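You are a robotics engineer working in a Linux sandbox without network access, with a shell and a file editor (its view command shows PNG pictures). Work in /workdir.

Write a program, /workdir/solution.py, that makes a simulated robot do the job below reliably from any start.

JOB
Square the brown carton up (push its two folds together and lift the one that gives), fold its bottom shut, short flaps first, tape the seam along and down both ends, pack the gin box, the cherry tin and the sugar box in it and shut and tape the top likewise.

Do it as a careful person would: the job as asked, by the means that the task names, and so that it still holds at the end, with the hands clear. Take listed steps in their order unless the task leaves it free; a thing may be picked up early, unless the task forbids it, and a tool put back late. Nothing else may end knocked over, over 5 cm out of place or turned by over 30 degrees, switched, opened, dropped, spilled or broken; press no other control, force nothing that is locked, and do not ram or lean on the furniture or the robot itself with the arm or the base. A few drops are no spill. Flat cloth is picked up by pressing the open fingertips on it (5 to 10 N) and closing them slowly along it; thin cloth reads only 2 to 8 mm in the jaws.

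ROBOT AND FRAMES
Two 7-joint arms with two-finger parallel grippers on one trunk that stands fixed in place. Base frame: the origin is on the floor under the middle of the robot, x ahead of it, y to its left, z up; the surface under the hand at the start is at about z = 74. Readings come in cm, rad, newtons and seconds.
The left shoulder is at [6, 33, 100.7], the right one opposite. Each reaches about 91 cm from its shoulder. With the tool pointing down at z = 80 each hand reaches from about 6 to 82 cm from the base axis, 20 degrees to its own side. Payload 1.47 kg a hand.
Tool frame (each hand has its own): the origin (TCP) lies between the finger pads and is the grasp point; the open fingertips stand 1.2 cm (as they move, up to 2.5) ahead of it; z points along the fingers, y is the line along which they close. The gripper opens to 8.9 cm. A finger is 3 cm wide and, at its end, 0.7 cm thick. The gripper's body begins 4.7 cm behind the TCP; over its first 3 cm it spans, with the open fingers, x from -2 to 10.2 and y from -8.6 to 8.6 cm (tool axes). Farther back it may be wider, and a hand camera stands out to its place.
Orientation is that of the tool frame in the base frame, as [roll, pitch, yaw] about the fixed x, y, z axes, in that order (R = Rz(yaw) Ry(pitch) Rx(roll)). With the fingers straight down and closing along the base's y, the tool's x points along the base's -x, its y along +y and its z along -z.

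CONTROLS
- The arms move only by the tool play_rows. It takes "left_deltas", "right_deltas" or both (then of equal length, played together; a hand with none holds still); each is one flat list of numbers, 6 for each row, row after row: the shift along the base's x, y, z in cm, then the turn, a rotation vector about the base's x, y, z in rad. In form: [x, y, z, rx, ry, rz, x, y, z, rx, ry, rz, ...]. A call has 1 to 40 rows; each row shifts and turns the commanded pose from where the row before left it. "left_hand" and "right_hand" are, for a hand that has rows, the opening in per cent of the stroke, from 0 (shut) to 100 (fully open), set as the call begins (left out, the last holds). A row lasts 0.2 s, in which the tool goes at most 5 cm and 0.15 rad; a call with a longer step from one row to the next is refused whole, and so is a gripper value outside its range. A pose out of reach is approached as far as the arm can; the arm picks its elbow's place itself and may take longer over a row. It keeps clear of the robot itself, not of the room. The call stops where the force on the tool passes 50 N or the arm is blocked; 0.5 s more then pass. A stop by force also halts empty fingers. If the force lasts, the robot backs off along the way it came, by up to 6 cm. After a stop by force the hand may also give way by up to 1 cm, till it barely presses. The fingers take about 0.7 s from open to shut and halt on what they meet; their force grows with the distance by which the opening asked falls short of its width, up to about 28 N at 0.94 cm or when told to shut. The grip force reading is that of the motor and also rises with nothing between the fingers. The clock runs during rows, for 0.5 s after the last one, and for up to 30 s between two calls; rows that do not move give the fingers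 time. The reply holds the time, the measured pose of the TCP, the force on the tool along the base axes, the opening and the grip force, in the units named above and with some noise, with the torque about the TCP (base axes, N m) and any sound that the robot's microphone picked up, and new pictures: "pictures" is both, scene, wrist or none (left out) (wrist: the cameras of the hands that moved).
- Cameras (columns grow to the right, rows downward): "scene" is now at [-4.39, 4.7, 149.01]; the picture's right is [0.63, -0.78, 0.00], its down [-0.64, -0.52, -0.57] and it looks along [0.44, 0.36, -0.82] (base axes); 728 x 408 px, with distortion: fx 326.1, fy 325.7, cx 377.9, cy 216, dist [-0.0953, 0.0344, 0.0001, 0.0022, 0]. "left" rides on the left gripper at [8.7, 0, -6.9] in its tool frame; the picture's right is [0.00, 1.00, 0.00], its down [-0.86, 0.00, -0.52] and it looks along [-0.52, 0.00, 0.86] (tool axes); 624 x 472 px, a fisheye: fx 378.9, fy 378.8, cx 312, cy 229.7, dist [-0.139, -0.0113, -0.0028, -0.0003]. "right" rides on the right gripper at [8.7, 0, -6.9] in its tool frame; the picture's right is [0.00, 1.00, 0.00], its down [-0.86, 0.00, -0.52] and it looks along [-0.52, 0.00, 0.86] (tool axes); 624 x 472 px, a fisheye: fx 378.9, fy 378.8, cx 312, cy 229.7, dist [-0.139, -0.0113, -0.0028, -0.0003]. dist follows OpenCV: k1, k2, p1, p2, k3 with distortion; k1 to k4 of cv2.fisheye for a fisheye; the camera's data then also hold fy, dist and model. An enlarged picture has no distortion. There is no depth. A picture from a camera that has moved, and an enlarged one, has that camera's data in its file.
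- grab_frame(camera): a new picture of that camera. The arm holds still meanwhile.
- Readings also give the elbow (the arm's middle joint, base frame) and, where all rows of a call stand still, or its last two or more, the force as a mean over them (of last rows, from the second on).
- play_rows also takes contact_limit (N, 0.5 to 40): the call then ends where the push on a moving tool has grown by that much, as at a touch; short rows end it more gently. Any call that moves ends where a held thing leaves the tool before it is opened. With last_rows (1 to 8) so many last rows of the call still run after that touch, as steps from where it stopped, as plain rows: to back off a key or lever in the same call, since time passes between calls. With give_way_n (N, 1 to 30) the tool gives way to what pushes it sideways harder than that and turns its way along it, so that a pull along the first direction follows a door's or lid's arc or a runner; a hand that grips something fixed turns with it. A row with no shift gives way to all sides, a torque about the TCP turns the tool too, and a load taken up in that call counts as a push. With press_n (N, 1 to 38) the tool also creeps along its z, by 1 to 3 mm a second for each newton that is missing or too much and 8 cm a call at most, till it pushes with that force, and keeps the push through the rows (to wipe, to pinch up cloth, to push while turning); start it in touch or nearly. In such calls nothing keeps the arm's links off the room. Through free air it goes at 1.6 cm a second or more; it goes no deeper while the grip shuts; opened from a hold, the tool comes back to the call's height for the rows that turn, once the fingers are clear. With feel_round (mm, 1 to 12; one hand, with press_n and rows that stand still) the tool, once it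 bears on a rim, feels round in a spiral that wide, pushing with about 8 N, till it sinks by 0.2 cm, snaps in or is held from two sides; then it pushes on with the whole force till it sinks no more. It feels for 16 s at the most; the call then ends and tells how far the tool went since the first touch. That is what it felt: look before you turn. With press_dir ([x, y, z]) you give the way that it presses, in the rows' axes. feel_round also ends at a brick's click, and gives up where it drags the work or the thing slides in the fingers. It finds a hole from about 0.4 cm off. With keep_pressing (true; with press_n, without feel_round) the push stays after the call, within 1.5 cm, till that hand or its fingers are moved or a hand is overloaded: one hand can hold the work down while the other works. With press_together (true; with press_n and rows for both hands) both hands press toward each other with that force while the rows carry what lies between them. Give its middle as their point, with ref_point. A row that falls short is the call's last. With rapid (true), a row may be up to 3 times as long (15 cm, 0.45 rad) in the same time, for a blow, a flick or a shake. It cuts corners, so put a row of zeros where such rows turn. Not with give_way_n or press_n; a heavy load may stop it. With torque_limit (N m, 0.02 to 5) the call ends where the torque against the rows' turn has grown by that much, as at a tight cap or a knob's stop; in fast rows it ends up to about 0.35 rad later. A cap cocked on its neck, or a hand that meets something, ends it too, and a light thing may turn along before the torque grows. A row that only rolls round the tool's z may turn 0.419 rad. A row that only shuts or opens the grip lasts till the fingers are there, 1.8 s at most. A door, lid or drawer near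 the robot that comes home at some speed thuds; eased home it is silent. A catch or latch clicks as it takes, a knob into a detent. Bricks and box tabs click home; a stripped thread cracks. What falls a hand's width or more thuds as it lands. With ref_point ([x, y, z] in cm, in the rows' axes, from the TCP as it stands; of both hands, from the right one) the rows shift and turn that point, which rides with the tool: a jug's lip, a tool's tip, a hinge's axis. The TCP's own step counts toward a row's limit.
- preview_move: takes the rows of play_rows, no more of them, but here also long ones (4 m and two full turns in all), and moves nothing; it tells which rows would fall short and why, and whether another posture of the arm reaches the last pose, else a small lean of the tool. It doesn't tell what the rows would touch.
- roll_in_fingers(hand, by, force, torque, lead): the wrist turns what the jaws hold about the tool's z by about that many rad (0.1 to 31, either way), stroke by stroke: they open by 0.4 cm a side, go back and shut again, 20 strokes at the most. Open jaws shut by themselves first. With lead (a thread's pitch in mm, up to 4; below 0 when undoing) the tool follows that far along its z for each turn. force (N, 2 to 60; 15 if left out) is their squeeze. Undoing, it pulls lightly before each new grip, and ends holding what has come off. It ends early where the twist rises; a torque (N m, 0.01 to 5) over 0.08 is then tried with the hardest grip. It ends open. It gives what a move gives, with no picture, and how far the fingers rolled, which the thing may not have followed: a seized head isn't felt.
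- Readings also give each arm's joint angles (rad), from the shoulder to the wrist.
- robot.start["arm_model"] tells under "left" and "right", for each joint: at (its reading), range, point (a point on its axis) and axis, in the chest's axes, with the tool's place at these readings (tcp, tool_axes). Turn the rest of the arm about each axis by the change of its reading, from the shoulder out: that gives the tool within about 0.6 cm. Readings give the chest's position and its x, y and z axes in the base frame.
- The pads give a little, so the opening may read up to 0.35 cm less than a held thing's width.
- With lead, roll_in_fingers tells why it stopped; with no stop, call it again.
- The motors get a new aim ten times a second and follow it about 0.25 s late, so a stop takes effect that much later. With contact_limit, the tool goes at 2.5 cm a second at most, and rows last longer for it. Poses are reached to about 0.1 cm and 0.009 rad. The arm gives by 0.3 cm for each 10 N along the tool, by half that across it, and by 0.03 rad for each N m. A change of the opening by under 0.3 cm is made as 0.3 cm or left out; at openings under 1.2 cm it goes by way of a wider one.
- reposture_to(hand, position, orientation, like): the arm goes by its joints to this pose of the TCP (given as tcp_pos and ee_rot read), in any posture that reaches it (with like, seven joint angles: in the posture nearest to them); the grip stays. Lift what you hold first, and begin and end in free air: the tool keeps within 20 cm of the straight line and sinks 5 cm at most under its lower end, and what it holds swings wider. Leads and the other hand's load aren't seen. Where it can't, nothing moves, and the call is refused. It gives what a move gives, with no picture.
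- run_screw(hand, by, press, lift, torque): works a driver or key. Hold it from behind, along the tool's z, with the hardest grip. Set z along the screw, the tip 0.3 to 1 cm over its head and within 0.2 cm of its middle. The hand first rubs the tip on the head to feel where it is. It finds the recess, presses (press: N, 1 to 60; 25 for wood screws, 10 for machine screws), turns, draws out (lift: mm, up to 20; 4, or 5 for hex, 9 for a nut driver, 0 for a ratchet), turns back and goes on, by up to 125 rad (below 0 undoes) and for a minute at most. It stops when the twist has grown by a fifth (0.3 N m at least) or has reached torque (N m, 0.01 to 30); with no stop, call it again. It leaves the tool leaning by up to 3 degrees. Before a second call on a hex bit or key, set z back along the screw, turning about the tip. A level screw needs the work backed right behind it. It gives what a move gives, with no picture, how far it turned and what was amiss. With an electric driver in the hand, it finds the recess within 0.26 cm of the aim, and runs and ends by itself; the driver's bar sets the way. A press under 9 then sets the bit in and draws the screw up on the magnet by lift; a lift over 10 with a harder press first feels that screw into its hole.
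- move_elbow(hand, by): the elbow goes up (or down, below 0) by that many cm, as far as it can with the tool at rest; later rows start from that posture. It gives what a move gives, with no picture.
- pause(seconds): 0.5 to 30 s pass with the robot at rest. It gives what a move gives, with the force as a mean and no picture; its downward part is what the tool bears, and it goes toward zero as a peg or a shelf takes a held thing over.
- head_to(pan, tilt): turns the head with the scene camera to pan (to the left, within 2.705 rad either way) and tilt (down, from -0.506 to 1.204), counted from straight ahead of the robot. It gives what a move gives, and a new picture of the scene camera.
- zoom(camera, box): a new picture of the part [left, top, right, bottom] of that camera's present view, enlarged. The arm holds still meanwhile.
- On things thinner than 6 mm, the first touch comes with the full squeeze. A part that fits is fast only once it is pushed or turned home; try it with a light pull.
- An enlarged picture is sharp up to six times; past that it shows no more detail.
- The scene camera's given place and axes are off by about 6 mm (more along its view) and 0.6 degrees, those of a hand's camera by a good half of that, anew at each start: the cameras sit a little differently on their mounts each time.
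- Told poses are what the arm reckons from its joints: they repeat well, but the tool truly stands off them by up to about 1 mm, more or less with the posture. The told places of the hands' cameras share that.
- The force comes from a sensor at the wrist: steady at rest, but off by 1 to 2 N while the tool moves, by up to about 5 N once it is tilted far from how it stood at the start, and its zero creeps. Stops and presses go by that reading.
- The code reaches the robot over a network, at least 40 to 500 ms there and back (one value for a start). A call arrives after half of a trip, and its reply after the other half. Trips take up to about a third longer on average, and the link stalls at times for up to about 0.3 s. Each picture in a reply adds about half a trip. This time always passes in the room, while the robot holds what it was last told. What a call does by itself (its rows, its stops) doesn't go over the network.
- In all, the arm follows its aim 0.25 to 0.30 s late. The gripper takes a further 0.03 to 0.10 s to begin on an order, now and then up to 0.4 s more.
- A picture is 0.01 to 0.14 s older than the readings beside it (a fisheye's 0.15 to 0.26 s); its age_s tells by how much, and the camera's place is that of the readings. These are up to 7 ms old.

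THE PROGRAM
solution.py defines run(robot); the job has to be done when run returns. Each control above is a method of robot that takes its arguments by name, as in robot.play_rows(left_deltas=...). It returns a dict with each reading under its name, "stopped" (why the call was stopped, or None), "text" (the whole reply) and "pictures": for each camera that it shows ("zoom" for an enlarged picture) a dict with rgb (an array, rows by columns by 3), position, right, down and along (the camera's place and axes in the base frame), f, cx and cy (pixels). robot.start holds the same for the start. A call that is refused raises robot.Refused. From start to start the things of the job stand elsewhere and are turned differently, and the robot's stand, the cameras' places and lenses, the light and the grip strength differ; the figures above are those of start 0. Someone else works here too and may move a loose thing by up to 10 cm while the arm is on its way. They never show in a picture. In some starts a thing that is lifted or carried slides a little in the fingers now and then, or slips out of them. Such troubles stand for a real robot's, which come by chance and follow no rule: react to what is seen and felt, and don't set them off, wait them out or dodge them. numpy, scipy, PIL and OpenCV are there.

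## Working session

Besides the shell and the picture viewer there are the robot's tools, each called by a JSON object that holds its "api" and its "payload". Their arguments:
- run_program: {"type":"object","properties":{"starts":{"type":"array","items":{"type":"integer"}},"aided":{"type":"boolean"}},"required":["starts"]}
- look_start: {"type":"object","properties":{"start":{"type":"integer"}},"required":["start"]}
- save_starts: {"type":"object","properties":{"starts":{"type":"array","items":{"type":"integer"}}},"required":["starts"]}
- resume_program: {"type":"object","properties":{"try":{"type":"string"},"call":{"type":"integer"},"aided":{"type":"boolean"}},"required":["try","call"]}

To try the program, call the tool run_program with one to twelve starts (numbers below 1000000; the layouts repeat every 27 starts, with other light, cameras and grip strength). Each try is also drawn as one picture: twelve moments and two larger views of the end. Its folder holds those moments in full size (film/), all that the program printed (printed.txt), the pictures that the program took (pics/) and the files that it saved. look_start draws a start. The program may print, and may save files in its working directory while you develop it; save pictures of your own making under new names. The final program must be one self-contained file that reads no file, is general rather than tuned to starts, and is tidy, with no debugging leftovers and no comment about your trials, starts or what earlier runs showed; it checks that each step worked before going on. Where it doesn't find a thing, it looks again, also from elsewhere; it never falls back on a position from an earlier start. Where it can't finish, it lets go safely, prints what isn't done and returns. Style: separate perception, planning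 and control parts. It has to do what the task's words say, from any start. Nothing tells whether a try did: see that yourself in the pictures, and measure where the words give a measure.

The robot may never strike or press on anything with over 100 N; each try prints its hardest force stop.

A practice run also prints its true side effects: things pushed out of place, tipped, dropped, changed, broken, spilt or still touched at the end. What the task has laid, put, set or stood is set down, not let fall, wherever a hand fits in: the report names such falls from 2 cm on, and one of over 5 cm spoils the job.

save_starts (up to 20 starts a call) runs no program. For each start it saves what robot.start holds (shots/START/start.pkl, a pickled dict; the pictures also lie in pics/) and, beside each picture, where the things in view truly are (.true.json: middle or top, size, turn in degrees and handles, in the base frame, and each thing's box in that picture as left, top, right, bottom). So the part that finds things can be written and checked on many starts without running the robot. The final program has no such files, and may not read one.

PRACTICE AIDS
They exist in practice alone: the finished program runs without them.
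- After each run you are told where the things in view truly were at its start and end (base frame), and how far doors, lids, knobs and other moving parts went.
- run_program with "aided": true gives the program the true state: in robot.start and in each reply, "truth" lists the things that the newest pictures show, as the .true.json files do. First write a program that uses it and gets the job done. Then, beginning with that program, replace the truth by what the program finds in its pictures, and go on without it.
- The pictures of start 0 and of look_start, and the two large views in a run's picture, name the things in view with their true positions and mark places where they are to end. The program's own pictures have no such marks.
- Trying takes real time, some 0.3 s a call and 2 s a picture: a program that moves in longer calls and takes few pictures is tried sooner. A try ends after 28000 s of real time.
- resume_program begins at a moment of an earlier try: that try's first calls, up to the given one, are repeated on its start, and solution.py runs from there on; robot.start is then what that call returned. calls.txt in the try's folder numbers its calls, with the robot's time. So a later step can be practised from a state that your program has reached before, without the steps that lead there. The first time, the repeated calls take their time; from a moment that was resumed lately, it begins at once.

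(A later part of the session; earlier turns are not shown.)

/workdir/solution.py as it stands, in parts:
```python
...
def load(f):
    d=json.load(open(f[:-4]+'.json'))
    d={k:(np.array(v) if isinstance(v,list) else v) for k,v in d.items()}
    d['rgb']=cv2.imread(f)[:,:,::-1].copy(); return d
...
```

```bash
cd /workdir; cat dev/lib0.py; echo ------; cat dev/kin0.py; echo ------; cat dev/lib1.py; echo -----; cat dev/e1.py; cat dev/mk.sh dev/show.sh
```

```text
import numpy as np, cv2, json, pickle
from scipy.spatial.transform import Rotation as Rot
def unit(v):
    v=np.asarray(v,float); return v/np.linalg.norm(v)
def rv(v): return Rot.from_rotvec(np.asarray(v,float)).as_matrix()
def rlog(R): return Rot.from_matrix(R).as_rotvec()
def Rz(a): return rv([0,0,a])
def tool(z,x):
    z=unit(z); x=np.asarray(x,float); x=unit(x-z*(x@z)); return np.column_stack([x,np.cross(z,x),z])
DOWN=tool([0,0,-1],[-1,0,0])
class Bot:
    def __init__(s,robot):
        s.r=robot; s.last=robot.start; s.cmd={}
        for h in('left','right'): s.cmd[h]=s.pose(h)
    def pose(s,h):
        return np.array(s.last[h+'_tcp_pos'],float),Rot.from_euler('xyz',s.last[h+'_ee_rot']).as_matrix()
    def force(s,h): return np.array(s.last[h+'_wrist_force'])
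    def rows(s,h,way,step,turn):
        p,R=s.cmd[h]; out=[]
        for q,Q in way:
            q=np.asarray(q,float); Q=R if Q is None else Q
            w=rlog(Q@R.T); n=max(1,int(np.ceil(max(np.linalg.norm(q-p)/step,np.linalg.norm(w)/turn))))
            out+=[np.r_[(q-p)/n,w/n]]*n; p,R=q,Q
        return out
    def play(s,rows,grip={},**kw):
        n=max(len(v) for v in rows.values())
        rows={h:list(v)+[np.zeros(6)]*(n-len(v)) for h,v in rows.items()}
        pics=kw.pop('pictures',None)
        for i in range(0,n,40):
            a=dict(kw)
            for h,v in rows.items():
                a[h+'_deltas']=[round(float(x),5) for x in np.ravel(v[i:i+40])]
                if h in grip: a[h+'_hand']=grip[h]
            if pics and i+40>=n: a['pictures']=pics
            s.last=s.r.play_rows(**a)
            for h,v in rows.items():
                p,R=s.cmd[h]
                for d in v[i:i+40]: p=p+d[:3]; R=rv(d[3:])@R
                s.cmd[h]=(p,R)
            if s.last['stopped'] or 'commanded pose is now' in s.last['text']:
                print('STOP',str(s.last['stopped'])[:95])
                for h in rows: s.cmd[h]=s.pose(h)
                return False
        return True
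    def go(s,h,p,R=None,grip=None,step=3.,turn=.14,**kw):
        return s.play({h:s.rows(h,[(p,R)],step,turn)},{} if grip is None else {h:grip},**kw)
    def path(s,h,way,grip=None,step=3.,turn=.14,**kw):
        return s.play({h:s.rows(h,way,step,turn)},{} if grip is None else {h:grip},**kw)
    def show(s,tag=''):
        L=s.last
        print(tag,'t',L['time_s'],*[f"| {h[0]} {L[h+'_tcp_pos']} F{L[h+'_wrist_force']} w{L[h+'_gripper_width']}" for h in('left','right')])
def project(pic,P):
    P=np.atleast_2d(np.asarray(P,float))-pic['position']
    x,y,z=P@pic['right'],P@pic['down'],P@pic['along']
    k=pic.get('dist'); m=pic.get('model')
    if m=='fisheye':
        r=np.hypot(x,y)+1e-12; t=np.arctan2(r,z); d=t*(1+k[0]*t**2+k[1]*t**4+k[2]*t**6+k[3]*t**8)
        u,v=x/r*d,y/r*d
    else:
        u,v=x/z,y/z
        if k is not None:
            r2=u*u+v*v; g=1+k[0]*r2+k[1]*r2**2+k[4]*r2**3
            u,v=u*g+2*k[2]*u*v+k[3]*(r2+2*u*u), v*g+k[2]*(r2+2*v*v)+2*k[3]*u*v
    return np.column_stack([pic['cx']+pic['f']*u,pic['cy']+pic.get('fy',pic['f'])*v])
def rays(pic,uv):
    uv=np.atleast_2d(np.asarray(uv,float))
    u=(uv[:,0]-pic['cx'])/pic['f']; v=(uv[:,1]-pic['cy'])/pic.get('fy',pic['f'])
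    k=pic.get('dist'); m=pic.get('model')
    if m=='fisheye':
        d=np.hypot(u,v)+1e-12; t=d.copy()
        for _ in range(10):
            f=t*(1+k[0]*t**2+k[1]*t**4+k[2]*t**6+k[3]*t**8)-d
            t=t-f/np.maximum(1+3*k[0]*t**2+5*k[1]*t**4+7*k[2]*t**6+9*k[3]*t**8,.1)
        x,y,z=u/d*np.sin(t),v/d*np.sin(t),np.cos(t)
    else:
        x,y=u.copy(),v.copy()
        if k is not None:
            for _ in range(10):
                r2=x*x+y*y; g=1+k[0]*r2+k[1]*r2**2+k[4]*r2**3
                x,y=(u-2*k[2]*x*y-k[3]*(r2+2*x*x))/g,(v-k[2]*(r2+2*y*y)-2*k[3]*x*y)/g
        z=np.ones_like(x)
    D=np.outer(x,pic['right'])+np.outer(y,pic['down'])+np.outer(z,pic['along'])
    return D/np.linalg.norm(D,axis=1,keepdims=True)
def onplane(pic,uv,z):
    D=rays(pic,uv); return pic['position']+D*((z-pic['position'][2])/D[:,2])[:,None]
def load(f):
    d=json.load(open(f[:-4]+'.json'))
    d={k:(np.array(v) if isinstance(v,list) else v) for k,v in d.items()}
    d['rgb']=cv2.imread(f)[:,:,::-1].copy(); return d
def ortho(pic,o,ex,ey,nx,ny,res):
    X,Y=np.meshgrid(np.arange(nx)*res,np.arange(ny)*res)
    P=np.asarray(o)+X.reshape(-1,1)*np.asarray(ex)+Y.reshape(-1,1)*np.asarray(ey)
    uv=project(pic,P).reshape(ny,nx,2).astype(np.float32)
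    return cv2.remap(pic['rgb'],uv[...,0],uv[...,1],cv2.INTER_LINEAR)
def triang(obs):
    A=np.zeros((3,3));b=np.zeros(3)
    for pic,uv in obs:
        d=rays(pic,uv)[0]; M=np.eye(3)-np.outer(d,d); A+=M; b+=M@pic['position']
    p=np.linalg.solve(A,b); return p,[np.round(project(pic,p)[0]-uv,1) for pic,uv in obs]
np.set_printoptions(precision=2,suppress=True)
def truth(b,tag='',cam='scene'):
    r=b.r.grab_frame(camera=cam); T={t['name']:t for t in r['truth']}
    s=' '.join(f"{n[13:].replace(' flap','').replace('bottom','B').replace('top','T').replace(' ','')}={t['now']:.0f}" for n,t in sorted(T.items()) if 'now' in t)
    c=T.get('brown carton'); i=T.get('brown carton inside')
    print('  #',tag,s,'|',c and (c['centre'],c['yaw'],c['tilt']),i and i['top'])
    return T
def both(b,wl,wr,step=2.,turn=.12,grip={},**kw):
    rows={'left':[],'right':[]}; cur=dict(b.cmd)
    for a,c in zip(wl,wr):
        tg={'left':a,'right':c}; d={}
        for h in tg:
            p,R=cur[h]; q,Q=tg[h] if tg[h] is not None else (p,R); Q=R if Q is None else Q; q=np.asarray(q,float)
            d[h]=np.r_[q-p,rlog(Q@R.T)]; cur[h]=(q,Q)
        n=max(1,int(np.ceil(max(max(np.linalg.norm(v[:3])/step,np.linalg.norm(v[3:])/turn) for v in d.values()))))
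        for h in d: rows[h]+=[d[h]/n]*n
    return b.play(rows,grip,**kw)
Z=np.array([0,0,1.])
def tip(p,R,ahead=2.5): return np.asarray(p,float)-R[:,2]*ahead,R
------
class Arm:
    def __init__(s,start,h):
        m=start['arm_model'][h]; C=np.array(start['chest axes']).T; o=np.array(start['chest position'])
        s.at=np.array(m['at']); s.lo,s.hi=np.array(m['range']).T
        s.pt=np.array(m['point'])@C.T+o; s.ax=np.array([unit(a) for a in m['axis']])@C.T
        s.tcp=C@m['tcp']+o; A=C@np.array(m['tool_axes']).T; s.R=tool(A[:,2],A[:,0])
        s.K=[np.array([[0,-a[2],a[1]],[a[2],0,-a[0]],[-a[1],a[0],0]]) for a in s.ax]
    def fk(s,q):
        R=np.eye(3); t=np.zeros(3); P=[]; A=[]
        for i in range(7):
            P.append(R@s.pt[i]+t); A.append(R@s.ax[i])
            d=q[i]-s.at[i]; K=s.K[i]; Q=np.eye(3)+np.sin(d)*K+(1-np.cos(d))*K@K
            t=t+R@(s.pt[i]-Q@s.pt[i]); R=R@Q
        return R@s.tcp+t,R@s.R,np.array(P),np.array(A)
    def jac(s,q):
        p,R,P,A=s.fk(q); return p,R,np.vstack([np.cross(A,p-P).T/30,A.T]),P,A
    def ik(s,p,R,q,n=60):
        q=np.array(q,float)
        for _ in range(n):
            a,B,J,P,A=s.jac(q); e=np.r_[(p-a)/30,rlog(R@B.T)]
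            if np.abs(e).max()<2e-4: return q,True
            d=J.T@np.linalg.solve(J@J.T+1e-4*np.eye(6),e); d*=min(1,.3/np.abs(d).max())
            q=np.clip(q+d,s.lo,s.hi)
        return q,False
    def track(s,q,way):
        out=[]
        for p,R in way:
            a,B=s.fk(q)[:2]; w=rlog(R@B.T); n=int(max(np.linalg.norm(p-a)/2,np.linalg.norm(w)/.08))+1
            for k in range(1,n+1): q,ok=s.ik(a+(p-a)*k/n,rv(w*k/n)@B,q)
            out.append((q,ok))
        return out
def spheres(A,q):
    p,R,P,X=A.fk(q)
    S=[(P[3]+X[3]*4,7),(P[3]-X[3]*4,7),(P[2],7),((P[1]+P[2])/2,8),(P[4]+X[5]*3.5,5.5),(P[4]-X[5]*3.5,5.5)]
    f0=P[4]+X[4]*(X[4]@(P[3]-P[4]))
    for t in(0,.25,.5,.75): S.append((f0+(P[4]-f0)*t,6.5))
    for t in(15,20,25): S.append((p-R[:,2]*t,5))
    return np.array([s[0] for s in S]),np.array([s[1] for s in S])
def score(A,q,wall):
    C,r=spheres(A,q)
    clear=min((wall-C[:,1]-r).min(),(C[:,2]-r-80).min())
    m=np.minimum(q-A.lo,A.hi-q).min()
    return min(clear,10)+min(m,.5)*20-abs(q[2])*.5-abs(q[4])*.5
def posture(A,way,wall=55,q0=None):
    best=None; p,R=way[0]
    az=np.arctan2(p[1]-A.pt[0][1],p[0]-6)*A.ax[0][2]
    for j1 in(-.8,-.4,0,.4,.8):
      for j7 in(-2,0,2):
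        q,ok=A.ik(p,R,[az+j1,.2,-j1,1.8,0,1.2,j7])
        if not ok: continue
        tr=A.track(q,way)
        s=min(score(A,x,wall)-(0 if ok else 50) for x,ok in tr)
        if best is None or s>best[0]: best=(s,q)
    return best
def repost(b,h,way,wall=55):
    A=Arm(b.r.start,h); s,q=posture(A,way,wall); p,R=way[0]
    b.last=b.r.reposture_to(hand=h,position=[float(x) for x in p],orientation=[float(x) for x in Rot.from_matrix(R).as_euler('xyz')],like=[float(x) for x in q])
    print('repost',h,round(s,1),q,b.last[h+'_joint angles'],b.last['stopped'])
    b.cmd[h]=b.pose(h)
ROLLER=np.array([23.6,-3.3,0.3])
def gun_frame(travel,lean):
    t=unit(travel); w=np.cross(Z,t); l=np.radians(lean); u=-Z*np.cos(l)-t*np.sin(l)
    return np.column_stack([u,np.cross(w,u),w])
def gun(b,tag='',cam='scene'):
    r=b.r.grab_frame(camera=cam)
    t=[t for t in r['truth'] if 'gun' in t['name']]
    if not t: print(tag,'no gun'); return None
    t=t[0]; print('  g',tag,t['centre'],t['yaw'],t['tilt'],t['handles']); return t
GAM=np.radians(45); RG=tool([np.sin(GAM),0,-np.cos(GAM)],[1,0,1]); PG=np.array([4.4,0,-.2])
def hand(roller,F): return np.asarray(roller)+F@(PG-ROLLER),F@RG
def zoomat(b,cam,P,size):
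    pic=b.r.grab_frame(camera=cam)['pictures'][cam]; u,v=project(pic,P)[0]; H,W=pic['rgb'].shape[:2]
    w=size*pic['f']/np.linalg.norm(np.asarray(P)-pic['position'])/2; h=w*H/W
    u=np.clip(u,w,W-w); v=np.clip(v,h,H-h)
    return b.r.zoom(camera=cam,box=[int(u-w),int(v-h),int(u+w),int(v+h)])
def R_(b,tag): 
    L=b.last; print(tag,L['time_s'],'r',L['right_tcp_pos'],'F',L['right_wrist_force'],'T',L['right_ft_torque'],L['right_gripper_width'],[l for l in L['text'].split('\n') if 'sound' in l or 'heard' in l])
------
X=np.array([1.,0,0]); Y=np.array([0,1.,0])
def clamp_pose(C,n,half,d,lean=20,ahead=1.7):
    # n: outward normal of wall, d: approach direction in wall plane
    l=np.radians(lean); R=tool(d*np.cos(l)-n*np.sin(l),n)
    return C+n*half+R[:,0]*1.0-R[:,2]*ahead,R
def carry(b,C0,C1,w,n=12,**kw):
    way={h:[(C0+(C1-C0)*k/n+rv(w*k/n)@(b.cmd[h][0]-C0),rv(w*k/n)@b.cmd[h][1]) for k in range(1,n+1)] for h in b.cmd}
    return both(b,way['left'],way['right'],**kw)
def squeeze(b,n,F=8):
    for i in range(12):
        f=(b.force('left')-b.force('right'))@n/2
        if f>F-1: return True
        d=.5 if f<1.5 else (F-f)/16
        both(b,[(b.cmd['left'][0]-n*d,None)],[(b.cmd['right'][0]+n*d,None)],step=.3); b.show('sq')
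def box(b,tag=''):
    T=truth(b,tag)
    F=np.array(T['brown carton']['centre']); B=np.array(T['brown carton back wall']['centre'])
    L=np.array(T['brown carton left wall']['centre']); Rr=np.array(T['brown carton right wall']['centre'])
    return (F+B+L+Rr)/4,unit(L-Rr),T
def hold(b,h,n=3,grip=None): return b.play({h:[np.zeros(6)]*n},{} if grip is None else {h:grip})
def ahead(w): return -3+np.sqrt(30.25-(w/2-.87)**2)
def foldpose(H,out,deg,lean,r=7.):
    f=np.radians(deg); l=np.radians(lean)
    d=Z*np.cos(f)-out*np.sin(f); o=Z*np.sin(f)+out*np.cos(f)
    R=tool(-Z*np.cos(l)-out*np.sin(l),out); x=R[:,0]
    c=H+d*r+o*.18+x*1.45 if x@o>0 else H+d*(r-2.9)+o*.18-x*1.45
    return tip(c,R,2.43)
GUN0=dict(H=np.array([52.2,-23.2,76.9]),yaw=-2.)
def err(b,h,tag=''):
    p,R=b.pose(h); q,Q=b.cmd[h]; print(tag,h,'err',p-q,np.degrees(rlog(R@Q.T)),b.last[h+'_joint angles'],b.last[h+'_wrist_force'])
def preview(b,h,way):
    rows=b.rows(h,way,12,.4); r=b.r.preview_move(**{h+'_deltas':[round(float(x),5) for x in np.ravel(rows[:40])]}); return len(rows),r['text']
def gcmd(roller,F,force):
    u=F[:,0]; f=np.asarray(force,float); fu=u*(f@u)
    return hand(np.asarray(roller)-fu*.03-(f-fu)*.22,F)
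def slip(b,tag=''):
    r=b.r.grab_frame(camera='right'); t=[t for t in r['truth'] if 'gun' in t['name']]
    if not t: print('nogun'); return
    t=t[0]; p,R=b.pose('right'); F=R@RG.T
    c=F.T@(np.array(t['centre'])-p)+PG; h=F.T@(np.array(t['handles'][0])-p)+PG; d=c-h
    print('  slip',tag,'h',h,'about v %.1f about w %.1f'%(np.degrees(np.arctan2(d[2],d[0])),np.degrees(np.arctan2(d[1],d[0]))-10.4))
-----
def run(robot):
    b=Bot(robot)
    C=np.array([51.95,4.95,87.1]); n=X
    slip(b)
    RL=b.cmd['left'][1]; print(RL); q=C+Y*6.6+Z*5.3+X*3
    b.go('left',*tip(q+Z*1.6,RL),grip=0)
    for k in range(8):
        b.go('left',b.cmd['left'][0]-Z*.3)
        if b.force('left')[2]>8: break
    b.show(); slip(b)
    E=C-n*12.3+Z*5.3; r=1.2
    b.go('right',*gcmd(E+Z*r+n*10,gun_frame(-n,12),Z*8),step=1); R_(b,'top')
    b.go('right',*gcmd(E+Z*r+n*2,gun_frame(-n,12),Z*8),step=1); R_(b,'top'); slip(b)
    F=gun_frame(-n,50)
    b.path('right',[gcmd(E+Z*r+n*2,gun_frame(-n,l),Z*f) for l,f in((20,6),(30,4),(40,3.5),(50,3))],turn=.07); R_(b,'lean'); slip(b); robot.grab_frame(camera='left')
    for a in(0,30,60,90):
        d=-n*np.sin(np.radians(a))+Z*np.cos(np.radians(a))
        b.go('right',*gcmd(E+r*d,F,d*3.5),step=.4); R_(b,f'arc{a}')
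    slip(b)
    for z in(2,4,5.5):
        b.go('right',*gcmd(E-n*r-Z*z,F,-n*3.5),step=.5); R_(b,f'down{z}')
    robot.grab_frame(camera='left'); slip(b)
    for l in(45,41,37,33,29):
        b.go('right',*gcmd(E-n*r-Z*5.5,gun_frame(-n,l),-n*3),turn=.05); R_(b,f'cut{l}')
        if 'snap' in b.last['text']: break
    b.go('right',b.cmd['right'][0]-n*3,step=.5); R_(b,'away'); robot.grab_frame(camera='left')
    b.go('right',b.cmd['right'][0]-Y*12,step=1); R_(b,'away'); robot.grab_frame(camera='left'); truth(b); slip(b)
    zoomat(b,'scene',C+Z*5-n*6,40)
cd /workdir/dev; cat lib0.py kin0.py lib1.py ${1:-e1.py} > ../solution.py
#!/bin/bash
# show.sh pattern n cols width
cd /workdir; d=${D:-$(ls -d runs/* | tail -1)}; tail -1 $d/calls.txt; G=${G:-0.8} python3 dev/mont.py pics/a.png $3 $4 $(ls $d/pics/*.png | grep -v 000_ | grep -E "$1" | tail -$2)
```

```bash
cd /workdir; ls shots/0 shots/0/pics; python3 -c "
import json
d=json.load(open('shots/0/pics/000_scene.true.json'))
print(d.keys())
for k,v in d.items():
    if isinstance(v,list):
        for t in v: print(json.dumps(t))
    else: print(k,v)
"; for r in 008 009 016 017 018 019 020 022 026; do echo "=== $r"; sed -n '/^def run/,$p' runs/${r}_start20/solution.py; done
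```

```text
shots/0:
pics
start.pkl

shots/0/pics:
000_left.json
000_left.png
000_left.true.json
000_right.json
000_right.png
000_right.true.json
000_scene.json
000_scene.png
000_scene.true.json
dict_keys(['time_s', 'things'])
time_s 0.0
{"name": "brown carton", "centre": [39.5, 23.5, 74.2], "size": [24.0, 10.1, 0.4], "yaw": -70.0, "tilt": 0, "foot_top_z": [74.0, 74.3]}
{"name": "gin box", "centre": [53.4, 53.3, 75.7], "size": [12.5, 5.5, 3.4], "yaw": -89.0, "tilt": 0, "foot_top_z": [74.0, 77.4], "box": [357, 131, 400, 165]}
{"name": "brown carton inside", "top": [35.4, 21.9, 82.3], "size": [22.8, 14.8], "yaw": -70.0}
{"name": "cherry tin", "centre": [39.7, 45.9, 76.0], "size": [5.6, 5.6, 4.0], "yaw": -32.0, "tilt": 0, "foot_top_z": [74.0, 78.0], "box": [357, 172, 377, 197]}
{"name": "sugar box", "centre": [62.4, 52.1, 75.7], "size": [8.5, 5.0, 3.5], "yaw": -66.0, "tilt": 0, "foot_top_z": [74.0, 77.5], "box": [384, 123, 413, 145]}
{"name": "brown carton back wall", "centre": [45.1, 8.5, 75.1], "moves": "turns", "axis": [-0.94, -0.35, 0.0], "pivot": [49.3, -2.8, 74.9], "now": 178.0, "shut_open": [90.0, 0.0], "box": [442, 218, 542, 278]}
{"name": "brown carton back top flap", "centre": [53.7, 11.7, 75.1], "handles": [[56.7, 12.8, 75.1]], "moves": "turns", "axis": [-0.35, 0.94, 0.0], "pivot": [49.9, 10.2, 75.1], "now": 0.0, "shut_open": [90.0, 0.0], "box": [452, 195, 542, 242]}
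{"name": "brown carton back bottom flap", "centre": [36.5, 5.3, 75.1], "handles": [[34.9, 0.5, 75.1]], "moves": "turns", "axis": [0.35, -0.94, 0.0], "pivot": [40.4, 6.7, 75.1], "now": 0.0, "shut_open": [90.0, 0.0], "box": [436, 249, 539, 310]}
{"name": "brown carton left bottom flap", "centre": [29.9, 24.2, 74.8], "handles": [[27.8, 20.7, 74.9]], "moves": "turns", "axis": [0.35, -0.94, 0.03], "pivot": [33.8, 25.6, 74.8], "now": 0.0, "shut_open": [90.0, 0.0], "box": [373, 231, 441, 276]}
{"name": "brown carton left wall", "centre": [38.1, 27.2, 74.8], "moves": "turns", "axis": [-0.94, -0.35, 0.0], "pivot": [40.9, 19.7, 74.9], "now": 2.0, "shut_open": [90.0, 0.0], "box": [382, 204, 450, 249]}
{"name": "brown carton front top flap", "centre": [48.1, 26.6, 74.2], "handles": [[51.1, 27.8, 74.2]], "moves": "turns", "axis": [0.35, -0.94, 0.0], "pivot": [44.3, 25.2, 74.2], "now": 0.0, "shut_open": [90.0, 0.0], "box": [405, 183, 458, 218]}
{"name": "brown carton front bottom flap", "centre": [31.0, 20.3, 74.2], "handles": [[26.6, 22.8, 74.2]], "moves": "turns", "axis": [-0.35, 0.94, 0.0], "pivot": [34.8, 21.7, 74.2], "now": 0.0, "shut_open": [90.0, 0.0], "box": [373, 250, 467, 289]}
{"name": "red tape gun", "centre": [53.2, -12.4, 76.9], "size": [30.7, 12.5, 5.8], "yaw": -11.0, "tilt": 0, "foot_top_z": [74.0, 79.8], "handles": [[43.7, -12.4, 76.9]], "box": [551, 232, 644, 317]}
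{"name": "brown carton left top flap", "centre": [46.3, 30.3, 74.8], "handles": [[49.4, 31.4, 74.8]], "moves": "turns", "axis": [-0.35, 0.94, -0.03], "pivot": [42.5, 28.9, 74.8], "now": 0.0, "shut_open": [90.0, 0.0], "box": [395, 183, 456, 218]}
=== 008
def run(robot):
    b=Bot(robot)
    T={t['name']:t for t in robot.start['truth']}
    c=np.array(T['brown carton']['centre']); yaw=np.radians(T['brown carton']['yaw'])
    e=np.array([np.cos(yaw),np.sin(yaw),0]); a=np.cross(Z,e)
    L=c-e*12; L[2]=74; Rr=L+e*40
    robot.head_to(pan=0.15,tilt=0.9)
    RL=tool(-Z+e*0.1,a); RR=tool(-Z-e*0.1,a)
    repost(b,'right',[tip(Rr+e*2.5+Z*25,RR),tip(Rr,RR)])
    repost(b,'left',[tip(L-e*2.5+Z*25,RL),tip(L,RL)],52)
    both(b,[tip(L-e*1.5+Z*.15,RL)],[tip(Rr+e*1.5+Z*.15,RR)],grip={'left':0,'right':0},step=3); b.show()
    for i in range(12):
        both(b,[(b.cmd['left'][0]+e*.35,None)],[(b.cmd['right'][0]-e*.35,None)],step=.25); b.show(f'push{i}')
        if abs(b.force('right')@e)>10 and i%2: truth(b)
        if abs(b.force('right')@e)>30: break
    truth(b)
    for i in range(6):
        b.go('right',b.cmd['right'][0]-e*(.03+.03*i)+Z*.5,step=.25); b.show(f'lift{i}')
        if i%2: truth(b)
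    robot.grab_frame(camera='right'); robot.grab_frame(camera='left')
=== 009
def run(robot):
    b=Bot(robot)
    e=np.array([0,-1.,0]); a=np.cross(Z,e)
    # relax
    both(b,[(b.cmd['left'][0]-e*1.6,None)],[(b.cmd['right'][0]+e*1.6,None)],step=.4); b.show('relax')
    truth(b)
    p0=b.cmd['right'][0].copy(); f0=np.radians(13)
    pl,Rl=b.cmd['left']; tl=pl+Rl[:,2]*2.5
    for deg in(20,30,40,50,60,70):
        f=np.radians(deg)
        R=tool(-Z+e*np.tan(np.radians(max(6,deg-48))),a)
        both(b,[tip(tl,R)],[(p0+16*(e*(np.cos(f)-np.cos(f0))+Z*(np.sin(f)-np.sin(f0))),None)],step=.6); b.show(deg); truth(b)
    for k in range(5):
        b.go('right',b.cmd['right'][0]+e*.6,step=.3); b.show('rel'); truth(b)
    b.go('right',b.cmd['right'][0]+e*8+Z*2,step=1); truth(b)
    robot.pause(seconds=10); truth(b)
=== 016
def run(robot):
    b=Bot(robot)
    e=np.array([0,-1.,0]); a=np.cross(Z,e)
    pl,Rl=b.cmd['left']; tl=pl+Rl[:,2]*2.5
    p0=b.cmd['right'][0].copy(); f0=np.radians(78)
    b.show(); truth(b)
    for deg in(85,92,100,108,116,124,130):
        f=np.radians(deg)
        R=tool(-Z+e*np.tan(np.radians(deg-60)),a)
        both(b,[tip(tl+Z*.1,R)],[(p0+16*(e*(np.cos(f)-np.cos(f0))+Z*(np.sin(f)-np.sin(f0))),None)],step=.6); b.show(deg); truth(b)
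    for deg in(120,110,100,90,80,70,60):
        f=np.radians(deg)
        b.go('right',p0+16*(e*(np.cos(f)-np.cos(f0))+Z*(np.sin(f)-np.sin(f0))),step=.6); b.show(deg); truth(b)
    robot.pause(seconds=10); truth(b)
=== 017
def run(robot):
    b=Bot(robot)
    e=np.array([0,-1.,0]); a=np.cross(Z,e)
    b.show(); truth(b)
    for k in range(7):
        b.go('right',b.cmd['right'][0]+e*1.5+Z*1.6,step=.6); b.show(k); truth(b)
    robot.pause(seconds=10); truth(b)
    robot.pause(seconds=30); truth(b)
=== 018
def run(robot):
    b=Bot(robot)
    T=truth(b)
    L=np.array(T['brown carton left wall']['centre']); Rr=np.array(T['brown carton right wall']['centre'])
    C=(L+Rr)/2; n=unit((L-Rr)*[1,1,0]); a=np.cross(n,Z)
    b.go('left',b.cmd['left'][0]+[0,0,10]); b.go('left',b.cmd['left'][0]+[-5,-5,12],tool(-Z,X))
    def dirn(p): return a*np.sin(np.radians(p))-Z*np.cos(np.radians(p))
    C1=np.array([52,5,74+13.05+.3])
    for h,s in(('left',1),('right',-1)):
        way=[clamp_pose(C+Z*18,n*s,15,dirn(60)),clamp_pose(C,n*s,12.2,dirn(60)),clamp_pose(C1+Z*4,n*s,12.2,dirn(15)),clamp_pose(C1,n*s,12.2,dirn(-30))]
        repost(b,h,way,52)
    both(b,[clamp_pose(C,n,14.2,dirn(60))],[clamp_pose(C,-n,14.2,dirn(60))],grip={'left':60,'right':60},step=3); b.show(); truth(b)
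    squeeze(b,n); truth(b)
    robot.grab_frame(camera='left'); robot.grab_frame(camera='right')
    Cm=np.r_[C1[:2],91]
    carry(b,C,Cm,np.zeros(3),1); b.show(); truth(b)
    carry(b,Cm,Cm,n*np.pi/4,6); b.show(); truth(b)
    carry(b,Cm,Cm,n*np.pi/4,6); b.show(); truth(b)
    carry(b,Cm,C1,np.zeros(3),1,step=1); b.show(); truth(b)
    both(b,[(b.cmd['left'][0]+n*3,None)],[(b.cmd['right'][0]-n*3,None)],step=.5); b.show(); truth(b)
=== 019
def run(robot):
    b=Bot(robot)
    T=truth(b)
    L=np.array(T['brown carton left wall']['centre']); Rr=np.array(T['brown carton right wall']['centre'])
    C=(L+Rr)/2; n=unit((L-Rr)*[1,1,0]); a=np.cross(n,Z)
    print(T['brown carton left bottom flap'],T['brown carton back bottom flap'])
    def P(s,deg,r=6.):
        f=np.radians(deg); H=C+n*s*12.2+Z*4.7
        d=Z*np.cos(f)-n*s*np.sin(f); o=Z*np.sin(f)+n*s*np.cos(f)
        R=tool(-Z-n*s*.15,n*s)
        return tip(H+d*r+o*.2+n*s*1.1,R)
    both(b,[(P(1,-20)[0],P(1,-20)[1])],[P(-1,-20)],grip={'left':0,'right':0})
    for deg in(15,30,60,90,105,120,135,145):
        both(b,[P(1,deg)],[P(-1,deg)],step=.8); b.show(deg); truth(b)
    for k in range(4):
        both(b,[(b.cmd['left'][0]+Z*2.5,None)],[(b.cmd['right'][0]+Z*2.5,None)],step=.8); b.show(k); truth(b)
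    both(b,[(b.cmd['left'][0]+Z*8+n*4,None)],[(b.cmd['right'][0]+Z*8-n*4,None)],step=2); truth(b)
    robot.pause(seconds=10); truth(b)
=== 020
def run(robot):
    b=Bot(robot)
    C,n,T=box(b); a=np.cross(n,Z); a=unit(a*[1,1,0])
    b.go('left',[45,28,112],tool(-Z,Y))
    top=C[2]+13.1
    P=np.r_[(C-a*8.2)[:2],top-2.2]; R=tool(-Z,-n)
    w=np.arctan2(np.cross(-a,-Y)[2],-a@-Y); C1=np.array([52,5,C[2]])
    way=[(C+(C1-C)*k/6+Rz(w*k/6)@(P-C)+Z*.6,Rz(w*k/6)@R) for k in range(7)]
    repost(b,'right',[(P+Z*10,R)]+way)
    b.go('right',P,R,grip=50); hold(b,'right',4,0); b.show('pinch')
    b.path('right',way,step=1.5); b.show('turned'); truth(b)
    b.go('right',way[-1][0]-Z*.6); hold(b,'right',3,50); b.go('right',way[-1][0]+Z*8)
    C,n,T=box(b); n=unit(n*[1,1,0]); n=n*np.sign(n[0]); m=np.cross(Z,n); print(C,n)
    def P(s,deg,x,r=6.):
        f=np.radians(deg); H=C+m*s*8.2+Z*5.1+n*x
        d=Z*np.cos(f)-m*s*np.sin(f); o=Z*np.sin(f)+m*s*np.cos(f)
        R=tool(-Z-m*s*.2,m*s)
        return tip(H+d*r+o*.2+m*s*1.4+Z*.25,R)
    repost(b,'left',[(P(1,-20,-7)[0]+Z*8,P(1,-20,-7)[1]),P(1,90,-7)],52)
    repost(b,'right',[(P(-1,-20,6)[0]+Z*8,P(-1,-20,6)[1]),P(-1,90,6)],52)
    both(b,[P(1,-20,-7)],[P(-1,-20,6)],grip={'left':0,'right':0})
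    for deg in(0,15,30,60,80,90):
        both(b,[P(1,deg,-7)],[P(-1,deg,6)],step=.8); b.show(deg); truth(b)
    zoomat(b,'scene',C+Z*8,50)
=== 022
def run(robot):
    b=Bot(robot)
    C,n,T=box(b); n=unit(n*[1,1,0]); n=n*np.sign(n[0]); m=np.cross(Z,n); print(C,n)
    def P(s,deg): return foldpose(C+m*s*8.2+Z*5.1,m*s,deg,28)
    for h,s in(('left',1),('right',-1)): repost(b,h,[(P(s,-15)[0]+Z*8,P(s,-15)[1]),P(s,90)],52)
    both(b,[P(1,-15)],[P(-1,-15)],grip={'left':0,'right':0})
    for degs in((0,15),(30,45,62),(75,90),(96,),(100,)):
        both(b,[P(1,d) for d in degs],[P(-1,d) for d in degs],step=.8); b.show(degs); truth(b)
    degs=(80,62,45,30); both(b,[P(1,d) for d in degs],[P(-1,d) for d in degs],step=1.5); 
    both(b,[(b.cmd['left'][0]+Z*6+m*3,None)],[(b.cmd['right'][0]+Z*10-m*12,None)])
    C,n,T=box(b); n=unit(n*[1,1,0]); n=n*np.sign(n[0]); m=np.cross(Z,n); print(C,n)
    l=np.radians(18); RL=tool(-Z*np.cos(l)+n*np.sin(l),-n)
    def HP(h,w): return tip(C-n*10+Z*(5.28+h)-RL[:,0]*1.45,RL,ahead(w))
    repost(b,'left',[HP(10,6),HP(0,6)],52)
    b.go('left',*HP(5.5,6),grip=67); b.go('left',*HP(2,6),step=.7); b.show(); truth(b)
    b.go('left',*HP(0,4),grip=45,step=.5); b.show(); truth(b)
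    for k in range(3):
        if b.force('left')[2]>17: break
        b.go('left',b.cmd['left'][0]-Z*.25); b.show(); truth(b)
    robot.grab_frame(camera='left')
    H=GUN0['H']; G=Rz(np.radians(GUN0['yaw']))
    P,R=H+G@PG,G@RG
    far=C+n*14; near=C-n*14
    way=[(P+Z*20,R),(P,R),(P+Z*20,R),hand(far,gun_frame(-n,0)),hand(far+Z*7,gun_frame(-n,40)),hand(near+Z*7,gun_frame(-n,40)),hand(near,gun_frame(-n,50))]
    repost(b,'right',way)
    b.go('right',P+Z*2,R,grip=55); b.go('right',P-Z*.3,R,contact_limit=4,step=.3); hold(b,'right',5,0); b.show('grip')
    b.go('right',P+Z*2,R,step=.5);b.go('right',P+Z*25,R)
    b.go('right',*hand(far+n*2+Z*10,gun_frame(-n,5))); b.show('over'); gun(b)
    zoomat(b,'scene',far+Z*12,40); robot.grab_frame(camera='left')
    b.go('right',*hand(far+n*1.5,gun_frame(-n,5)),step=1.5); R_(b,'down');
    b.go('right',*hand(far-n*2,gun_frame(-n,5)),step=.2,contact_limit=3); R_(b,'touch'); truth(b)
    print((b.cmd['right'][0]-hand(C,gun_frame(-n,5))[0])@n)
    zoomat(b,'scene',far+Z*8,40); robot.grab_frame(camera='right')
=== 026
def run(robot):
    b=Bot(robot)
    C=np.array([51.95,4.95,87.1]); n=X
    F=gun_frame(-n,7); W=C+n*13.35
    b.go('right',*hand(W+n*1.0,F)); b.go('right',*gcmd(W,F,n*3),step=.4); R_(b,'wall')
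    b.go('right',*gcmd(W+Z*5.3,F,n*3),step=.5); R_(b,'up')
    E=C+n*12.1+Z*5.3
    for a,l,f in((30,8,3),(60,10,5),(90,12,9)):
        d=n*np.cos(np.radians(a))+Z*np.sin(np.radians(a))
        b.go('right',*gcmd(E+1.25*d,gun_frame(-n,l),d*f),step=.4,turn=.04); R_(b,f'arc{a}')
    F=gun_frame(-n,12)
    b.go('right',*gcmd(E+Z*1.25-n*5,F,Z*12),step=.5); R_(b,'top')
    b.go('left',b.cmd['left'][0]+Z*4,step=.5); R_(b,'leftoff'); truth(b)
    RL=tool(-Z-Y*.5,Y); q=C+Y*6+Z*5.3
    b.path('left',[(b.cmd['left'][0]+Y*12+Z*2,None),tip(q+Z*5+Y*3,RL)],grip=60); err(b,'left')
    b.go('left',*tip(q+Z*1.5,RL,2.3)); 
    for k in range(8):
        b.go('left',b.cmd['left'][0]-Z*.3)
        if b.force('left')[2]>6: break
    b.show(); robot.grab_frame(camera='left')
    for x in(12,18,23):
        b.go('right',*gcmd(E+Z*1.25-n*x,F,Z*10),step=1); R_(b,'top')
    truth(b); robot.grab_frame(camera='left'); zoomat(b,'scene',C+Z*5,40)
    for l in(20,30,40,50,60):
        print(l,preview(b,'right',[hand(C-n*15+Z*7,gun_frame(-n,l)),hand(C-n*14,gun_frame(-n,l))]))
```

View /workdir/start0/pics/000_scene.png

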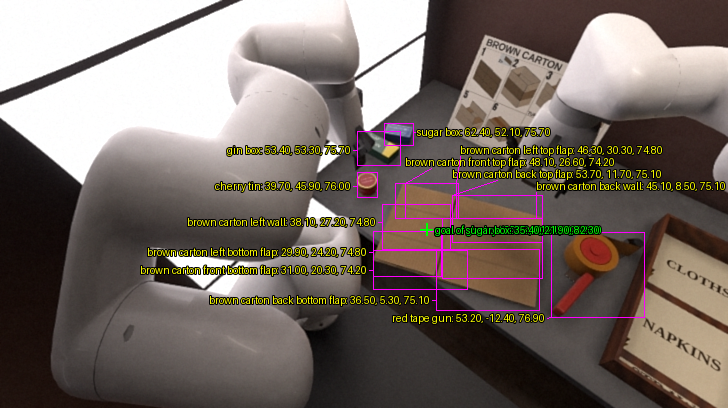

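```bash
cd /workdir; ls pics | head -50; cat > /tmp/lay.py <<'E'
import json,glob,pickle,numpy as np
for s in range(27):
    T={}
    for f in sorted(glob.glob(f'shots/{s}/pics/*.true.json')):
        for t in json.load(open(f))['things']: T.setdefault(t['name'],t)
    st=pickle.load(open(f'shots/{s}/start.pkl','rb'))
    o=''
    for n in('brown carton','red tape gun','gin box','cherry tin','sugar box'):
        t=T.get(n)
        o+=f" | {n.split()[-2][:3]} "+(f"{t['centre'][0]:5.1f},{t['centre'][1]:5.1f},{t['yaw']:5.0f}" if t else '      -          ')
    print(f'{s:2}',o,np.round(st['left_tcp_pos']),np.round(st['right_tcp_pos']),[n for n in T if 'carton' not in n and n not in('red tape gun','gin box','cherry tin','sugar box')])
E
python3 /tmp/lay.py
```

```text
a.png
m0.png
m1.png
m2.png
 0  | bro  39.5, 23.5,  -70 | tap  53.2,-12.4,  -11 | gin  53.4, 53.3,  -89 | che  39.7, 45.9,  -32 | sug  62.4, 52.1,  -66 [ 28.  41. 101.] [ 46.   8. 102.] []
 1  | bro       -           | tap  61.9,-24.2,    0 | gin  70.4, 43.6,  -52 | che  77.1, 29.9,  -77 | sug  48.4, 37.8, -109 [ 39.  37. 108.] [55. -2. 99.] []
 2  | bro  56.7, 10.7,  -97 | tap  61.3,-26.1,    5 | gin  69.2, 39.9,  172 | che  54.4, 35.3,   61 | sug  44.2, 34.0,  -68 [ 42.  33. 102.] [46. -6. 99.] []
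 3  | bro  49.2, 23.5,  -85 | tap       -           | gin  68.7, 42.1, -120 | che  44.6, 50.3,  150 | sug  52.0, 41.1, -178 [ 42.  48. 108.] [ 46.   6. 103.] []
 4  | bro  60.7, 13.1, -116 | tap  62.7,-20.4,   10 | gin  64.6, 34.8,   17 | che  65.5, 46.1,   95 | sug  44.1, 42.2,   45 [47. 43. 98.] [ 46.   0. 101.] []
 5  | bro  51.1,  7.3,  -78 | tap  66.6,-25.7,  -17 | gin  66.4, 32.5,   91 | che  50.6, 28.6,   68 | sug  50.4, 39.0,  -62 [ 37.  39. 104.] [46. -5. 98.] []
 6  | bro  50.6, 10.9,  -59 | tap  58.2,-27.5,   11 | gin  60.0, 31.0,   -2 | che  59.0, 40.6,  140 | sug  47.4, 34.4,  101 [ 39.  36. 103.] [ 46.   2. 101.] []
 7  | bro       -           | tap       -           | gin  80.5, 38.7,   42 | che  67.5, 36.5,  156 | sug  49.1, 28.2,   99 [ 39.  36. 108.] [ 46.  -0. 108.] []
 8  | bro  60.0,  9.6,  -77 | tap  67.2,-24.7,   -9 | gin  80.4, 40.0, -167 | che  60.0, 41.6,  -78 | sug  55.6, 29.9,  -20 [ 38.  32. 108.] [ 48.  -7. 100.] []
 9  | bro       -           | tap       -           | gin  65.4, 31.1,  -21 | che  55.7, 41.2, -155 | sug  51.5, 30.5,   89 [ 37.  38. 108.] [ 46.  -2. 104.] []
10  | bro       -           | tap  61.7,-21.8,   -2 | gin  68.8, 40.5,  -85 | che  53.2, 38.8, -162 | sug  77.9, 41.8,  -80 [ 42.  37. 108.] [ 50.  -1. 103.] []
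11  | bro       -           | tap       -           | gin  68.6, 40.5, -122 | che  55.1, 37.9,   75 | sug  43.1, 39.7,  179 [ 36.  40. 108.] [ 39.   5. 107.] []
12  | bro  52.2, 12.6,  -74 | tap  58.4,-22.8,   -7 | gin  65.3, 41.5,  -49 | che  52.6, 45.6,  -25 | sug  40.8, 34.6,  135 [ 47.  42. 108.] [46.  4. 97.] ['leaflet']
13  | bro       -           | tap  61.7,-21.8,   -2 | gin  75.7, 42.1, -159 | che  52.0, 44.4, -129 | sug  43.1, 39.6,  110 [ 35.  40. 108.] [ 46.  -0. 103.] []
14  | bro  61.2, 14.7,  -62 | tap  69.9,-20.8,   13 | gin  74.7, 40.0,  -42 | che  62.3, 44.8,   44 | sug  54.1, 35.9,  -90 [37. 41. 98.] [ 46.  -6. 102.] []
15  | bro       -           | tap       -           | gin  72.2, 42.8,  170 | che  59.4, 36.4,  153 | sug  58.4, 45.0,   -3 [ 29.  36. 107.] [ 46.   1. 106.] []
16  | bro  57.7, 17.8,  -80 | tap  61.6,-19.0,  -10 | gin  67.7, 40.8,   86 | che  58.0, 39.6,  -83 | sug  45.3, 42.4,  160 [ 37.  42. 108.] [ 46.  -0. 102.] []
17  | bro  50.8, 13.4,  -75 | tap  58.6,-20.3,    3 | gin  72.8, 44.0,  -76 | che  44.6, 40.4,   12 | sug  44.5, 32.6,   -3 [ 33.  42. 106.] [46.  4. 98.] []
18  | bro  37.8, 24.4,  -92 | tap  47.4,-10.4,  -19 | gin  58.6, 54.4,    1 | che  39.1, 51.5,  -19 | sug  28.7, 46.4,    6 [34. 45. 97.] [ 39.   4. 106.] ['leaflet']
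19  | bro       -           | tap  65.2,-22.7,  -12 | gin  75.1, 27.7,   -3 | che  63.5, 34.1,  168 | sug  50.2, 28.2,   70 [ 40.  36. 106.] [ 46.  -1. 106.] []
20  | bro  56.8, 16.0,  -90 | tap  61.7,-21.8,   -2 | gin  68.8, 40.5,  -85 | che  59.5, 36.7, -126 | sug  41.7, 36.4,   83 [ 40.  41. 108.] [ 53.  -2. 104.] []
21  | bro  40.7, 19.7,  -98 | tap  52.9,-17.4,   14 | gin  62.6, 33.8,  -96 | che  50.6, 44.9,  -48 | sug  39.5, 46.9,  -95 [ 42.  48. 101.] [ 46.   1. 105.] ['leaflet']
22  | bro       -           | tap  72.5,-25.6,   15 | gin  81.8, 39.1,  148 | che  69.3, 29.3,  -41 | sug  57.8, 37.4,   75 [45. 30. 99.] [ 46.  -3. 101.] []
23  | bro  52.1, 14.8,  -72 | tap  65.0,-20.9,   -6 | gin  68.7, 44.6,    0 | che  61.0, 33.6,  -21 | sug  46.9, 39.0, -117 [ 37.  36. 108.] [ 46.   1. 104.] []
24  | bro       -           | tap  58.4,-21.5,  -11 | gin  71.2, 32.2,   87 | che  53.3, 45.3,  -71 | sug  42.8, 37.3,   25 [ 30.  40. 105.] [ 46.   4. 102.] []
25  | bro  60.5, 14.4,  -91 | tap  73.2,-24.2,   -4 | gin  84.0, 43.7,   23 | che  71.9, 36.9, -160 | sug  61.1, 35.5, -170 [ 49.  41. 104.] [ 46.  -5. 100.] []
26  | bro       -           | tap  56.7,-21.8,   -2 | gin  71.9, 44.2,   48 | che  60.6, 45.9,   19 | sug  43.3, 44.1, -117 [ 36.  44. 108.] [ 39.   5. 105.] []
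```

```bash
cd /workdir; ls runs/028_start20 runs/028_start20/film runs/028_start20/pics | head -60; python3 -c "
import pickle,numpy as np
np.set_printoptions(precision=2,suppress=True)
s=pickle.load(open('shots/20/start.pkl','rb'))
print(s.keys())
for h in('left','right'):
    m=s['arm_model'][h]
    print(np.array(m['range']).T); print(np.array(m['point'])); print(m['at'])
print(s['text'][:1500])
"
```

```text
runs/028_start20:
calls.txt
film
film.png
pics
printed.txt
solution.py

runs/028_start20/film:
00_209s.png
01_221s.png
02_233s.png
03_233s.png
04_245s.png
05_258s.png
06_272s.png
07_288s.png
08_289s.png
09_289s.png
10_290s.png
11_290s.png

runs/028_start20/pics:
242_right.json
242_right.png
251_right.json
251_right.png
254_right.json
254_right.png
256_right.json
256_right.png
257_left.json
257_left.png
263_right.json
263_right.png
267_left.json
267_left.png
268_right.json
268_right.png
273_left.json
273_left.png
276_left.json
276_left.png
277_scene.json
277_scene.png
278_right.json
278_right.png
279_scene.json
279_scene.png
280_zoom.json
280_zoom.png
dict_keys(['stopped', 'text', 'time_s', 'left_tcp_pos', 'left_ee_rot', 'left_wrist_force', 'left_ft_torque', 'left_gripper_width', 'left_gripper_force', 'left_joint angles', 'left_elbow', 'right_tcp_pos', 'right_ee_rot', 'right_wrist_force', 'right_ft_torque', 'right_gripper_width', 'right_gripper_force', 'right_joint angles', 'right_elbow', 'chest position', 'chest axes', 'head pan, tilt', 'pictures', 'arm_model'])
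[[-3.05 -2.02 -3.05 -0.05 -3.05 -1.66 -3.05]
 [ 3.05  2.06  3.05  3.16  3.05  3.11  3.05]]
[[ 6.   33.    0.  ]
 [ 6.   33.    0.  ]
 [-2.93 21.01 25.2 ]
 [ 1.49 22.61 27.53]
 [32.94 37.47 32.32]
 [32.94 37.47 32.32]
 [39.61 41.1  22.62]]
[-0.93061, -0.53564, 0.51557, 2.12843, 0.25447, 1.49295, 2.6454]
[[-3.05 -2.02 -3.05 -0.05 -3.05 -1.66 -3.05]
 [ 3.05  2.06  3.05  3.16  3.05  3.11  3.05]]
[[  6.   -33.     0.  ]
 [  6.   -33.     0.  ]
 [ 15.54 -31.31  27.65]
 [ 19.37 -28.05  26.13]
 [ 47.35  -6.91  27.86]
 [ 47.35  -6.91  27.86]
 [ 53.25  -2.11  18.17]]
[0.17575, 0.33702, 0.50335, 1.44548, -0.16249, 1.40028, -2.45899]
time_s: 0.0
left_tcp_pos: [39.58, 41.11, 108.34]
left_ee_rot: [-3.141, 0.0, -3.14]
left_wrist_force: [0.0, 0.0, 0.0]
left_ft_torque: [0.0, 0.0, 0.0]
left_gripper_width: 8.89
left_gripper_force: 0.0
left_joint angles: [-0.93, -0.536, 0.515, 2.129, 0.255, 1.492, 2.646]
left_elbow: [1.51, 22.62, 128.19]
right_tcp_pos: [53.25, -2.12, 103.88]
right_ee_rot: [3.141, 0.0, 3.141]
right_wrist_force: [0.0, 0.0, 0.0]
right_ft_torque: [0.0, 0.0, 0.0]
right_gripper_width: 8.89
right_gripper_force: 0.1
right_joint angles: [0.176, 0.337, 0.503, 1.445, -0.162, 1.4, -2.459]
right_elbow: [19.41, -28.1, 126.79]
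chest position: [-0.02, 0.01, 100.69]
chest axes: [[1.0, 0.0, 0.0], [0.0, 1.0, 0.0], [0.0, 0.0, 1.0]]
head pan, tilt: [0.548, 0.838]
```

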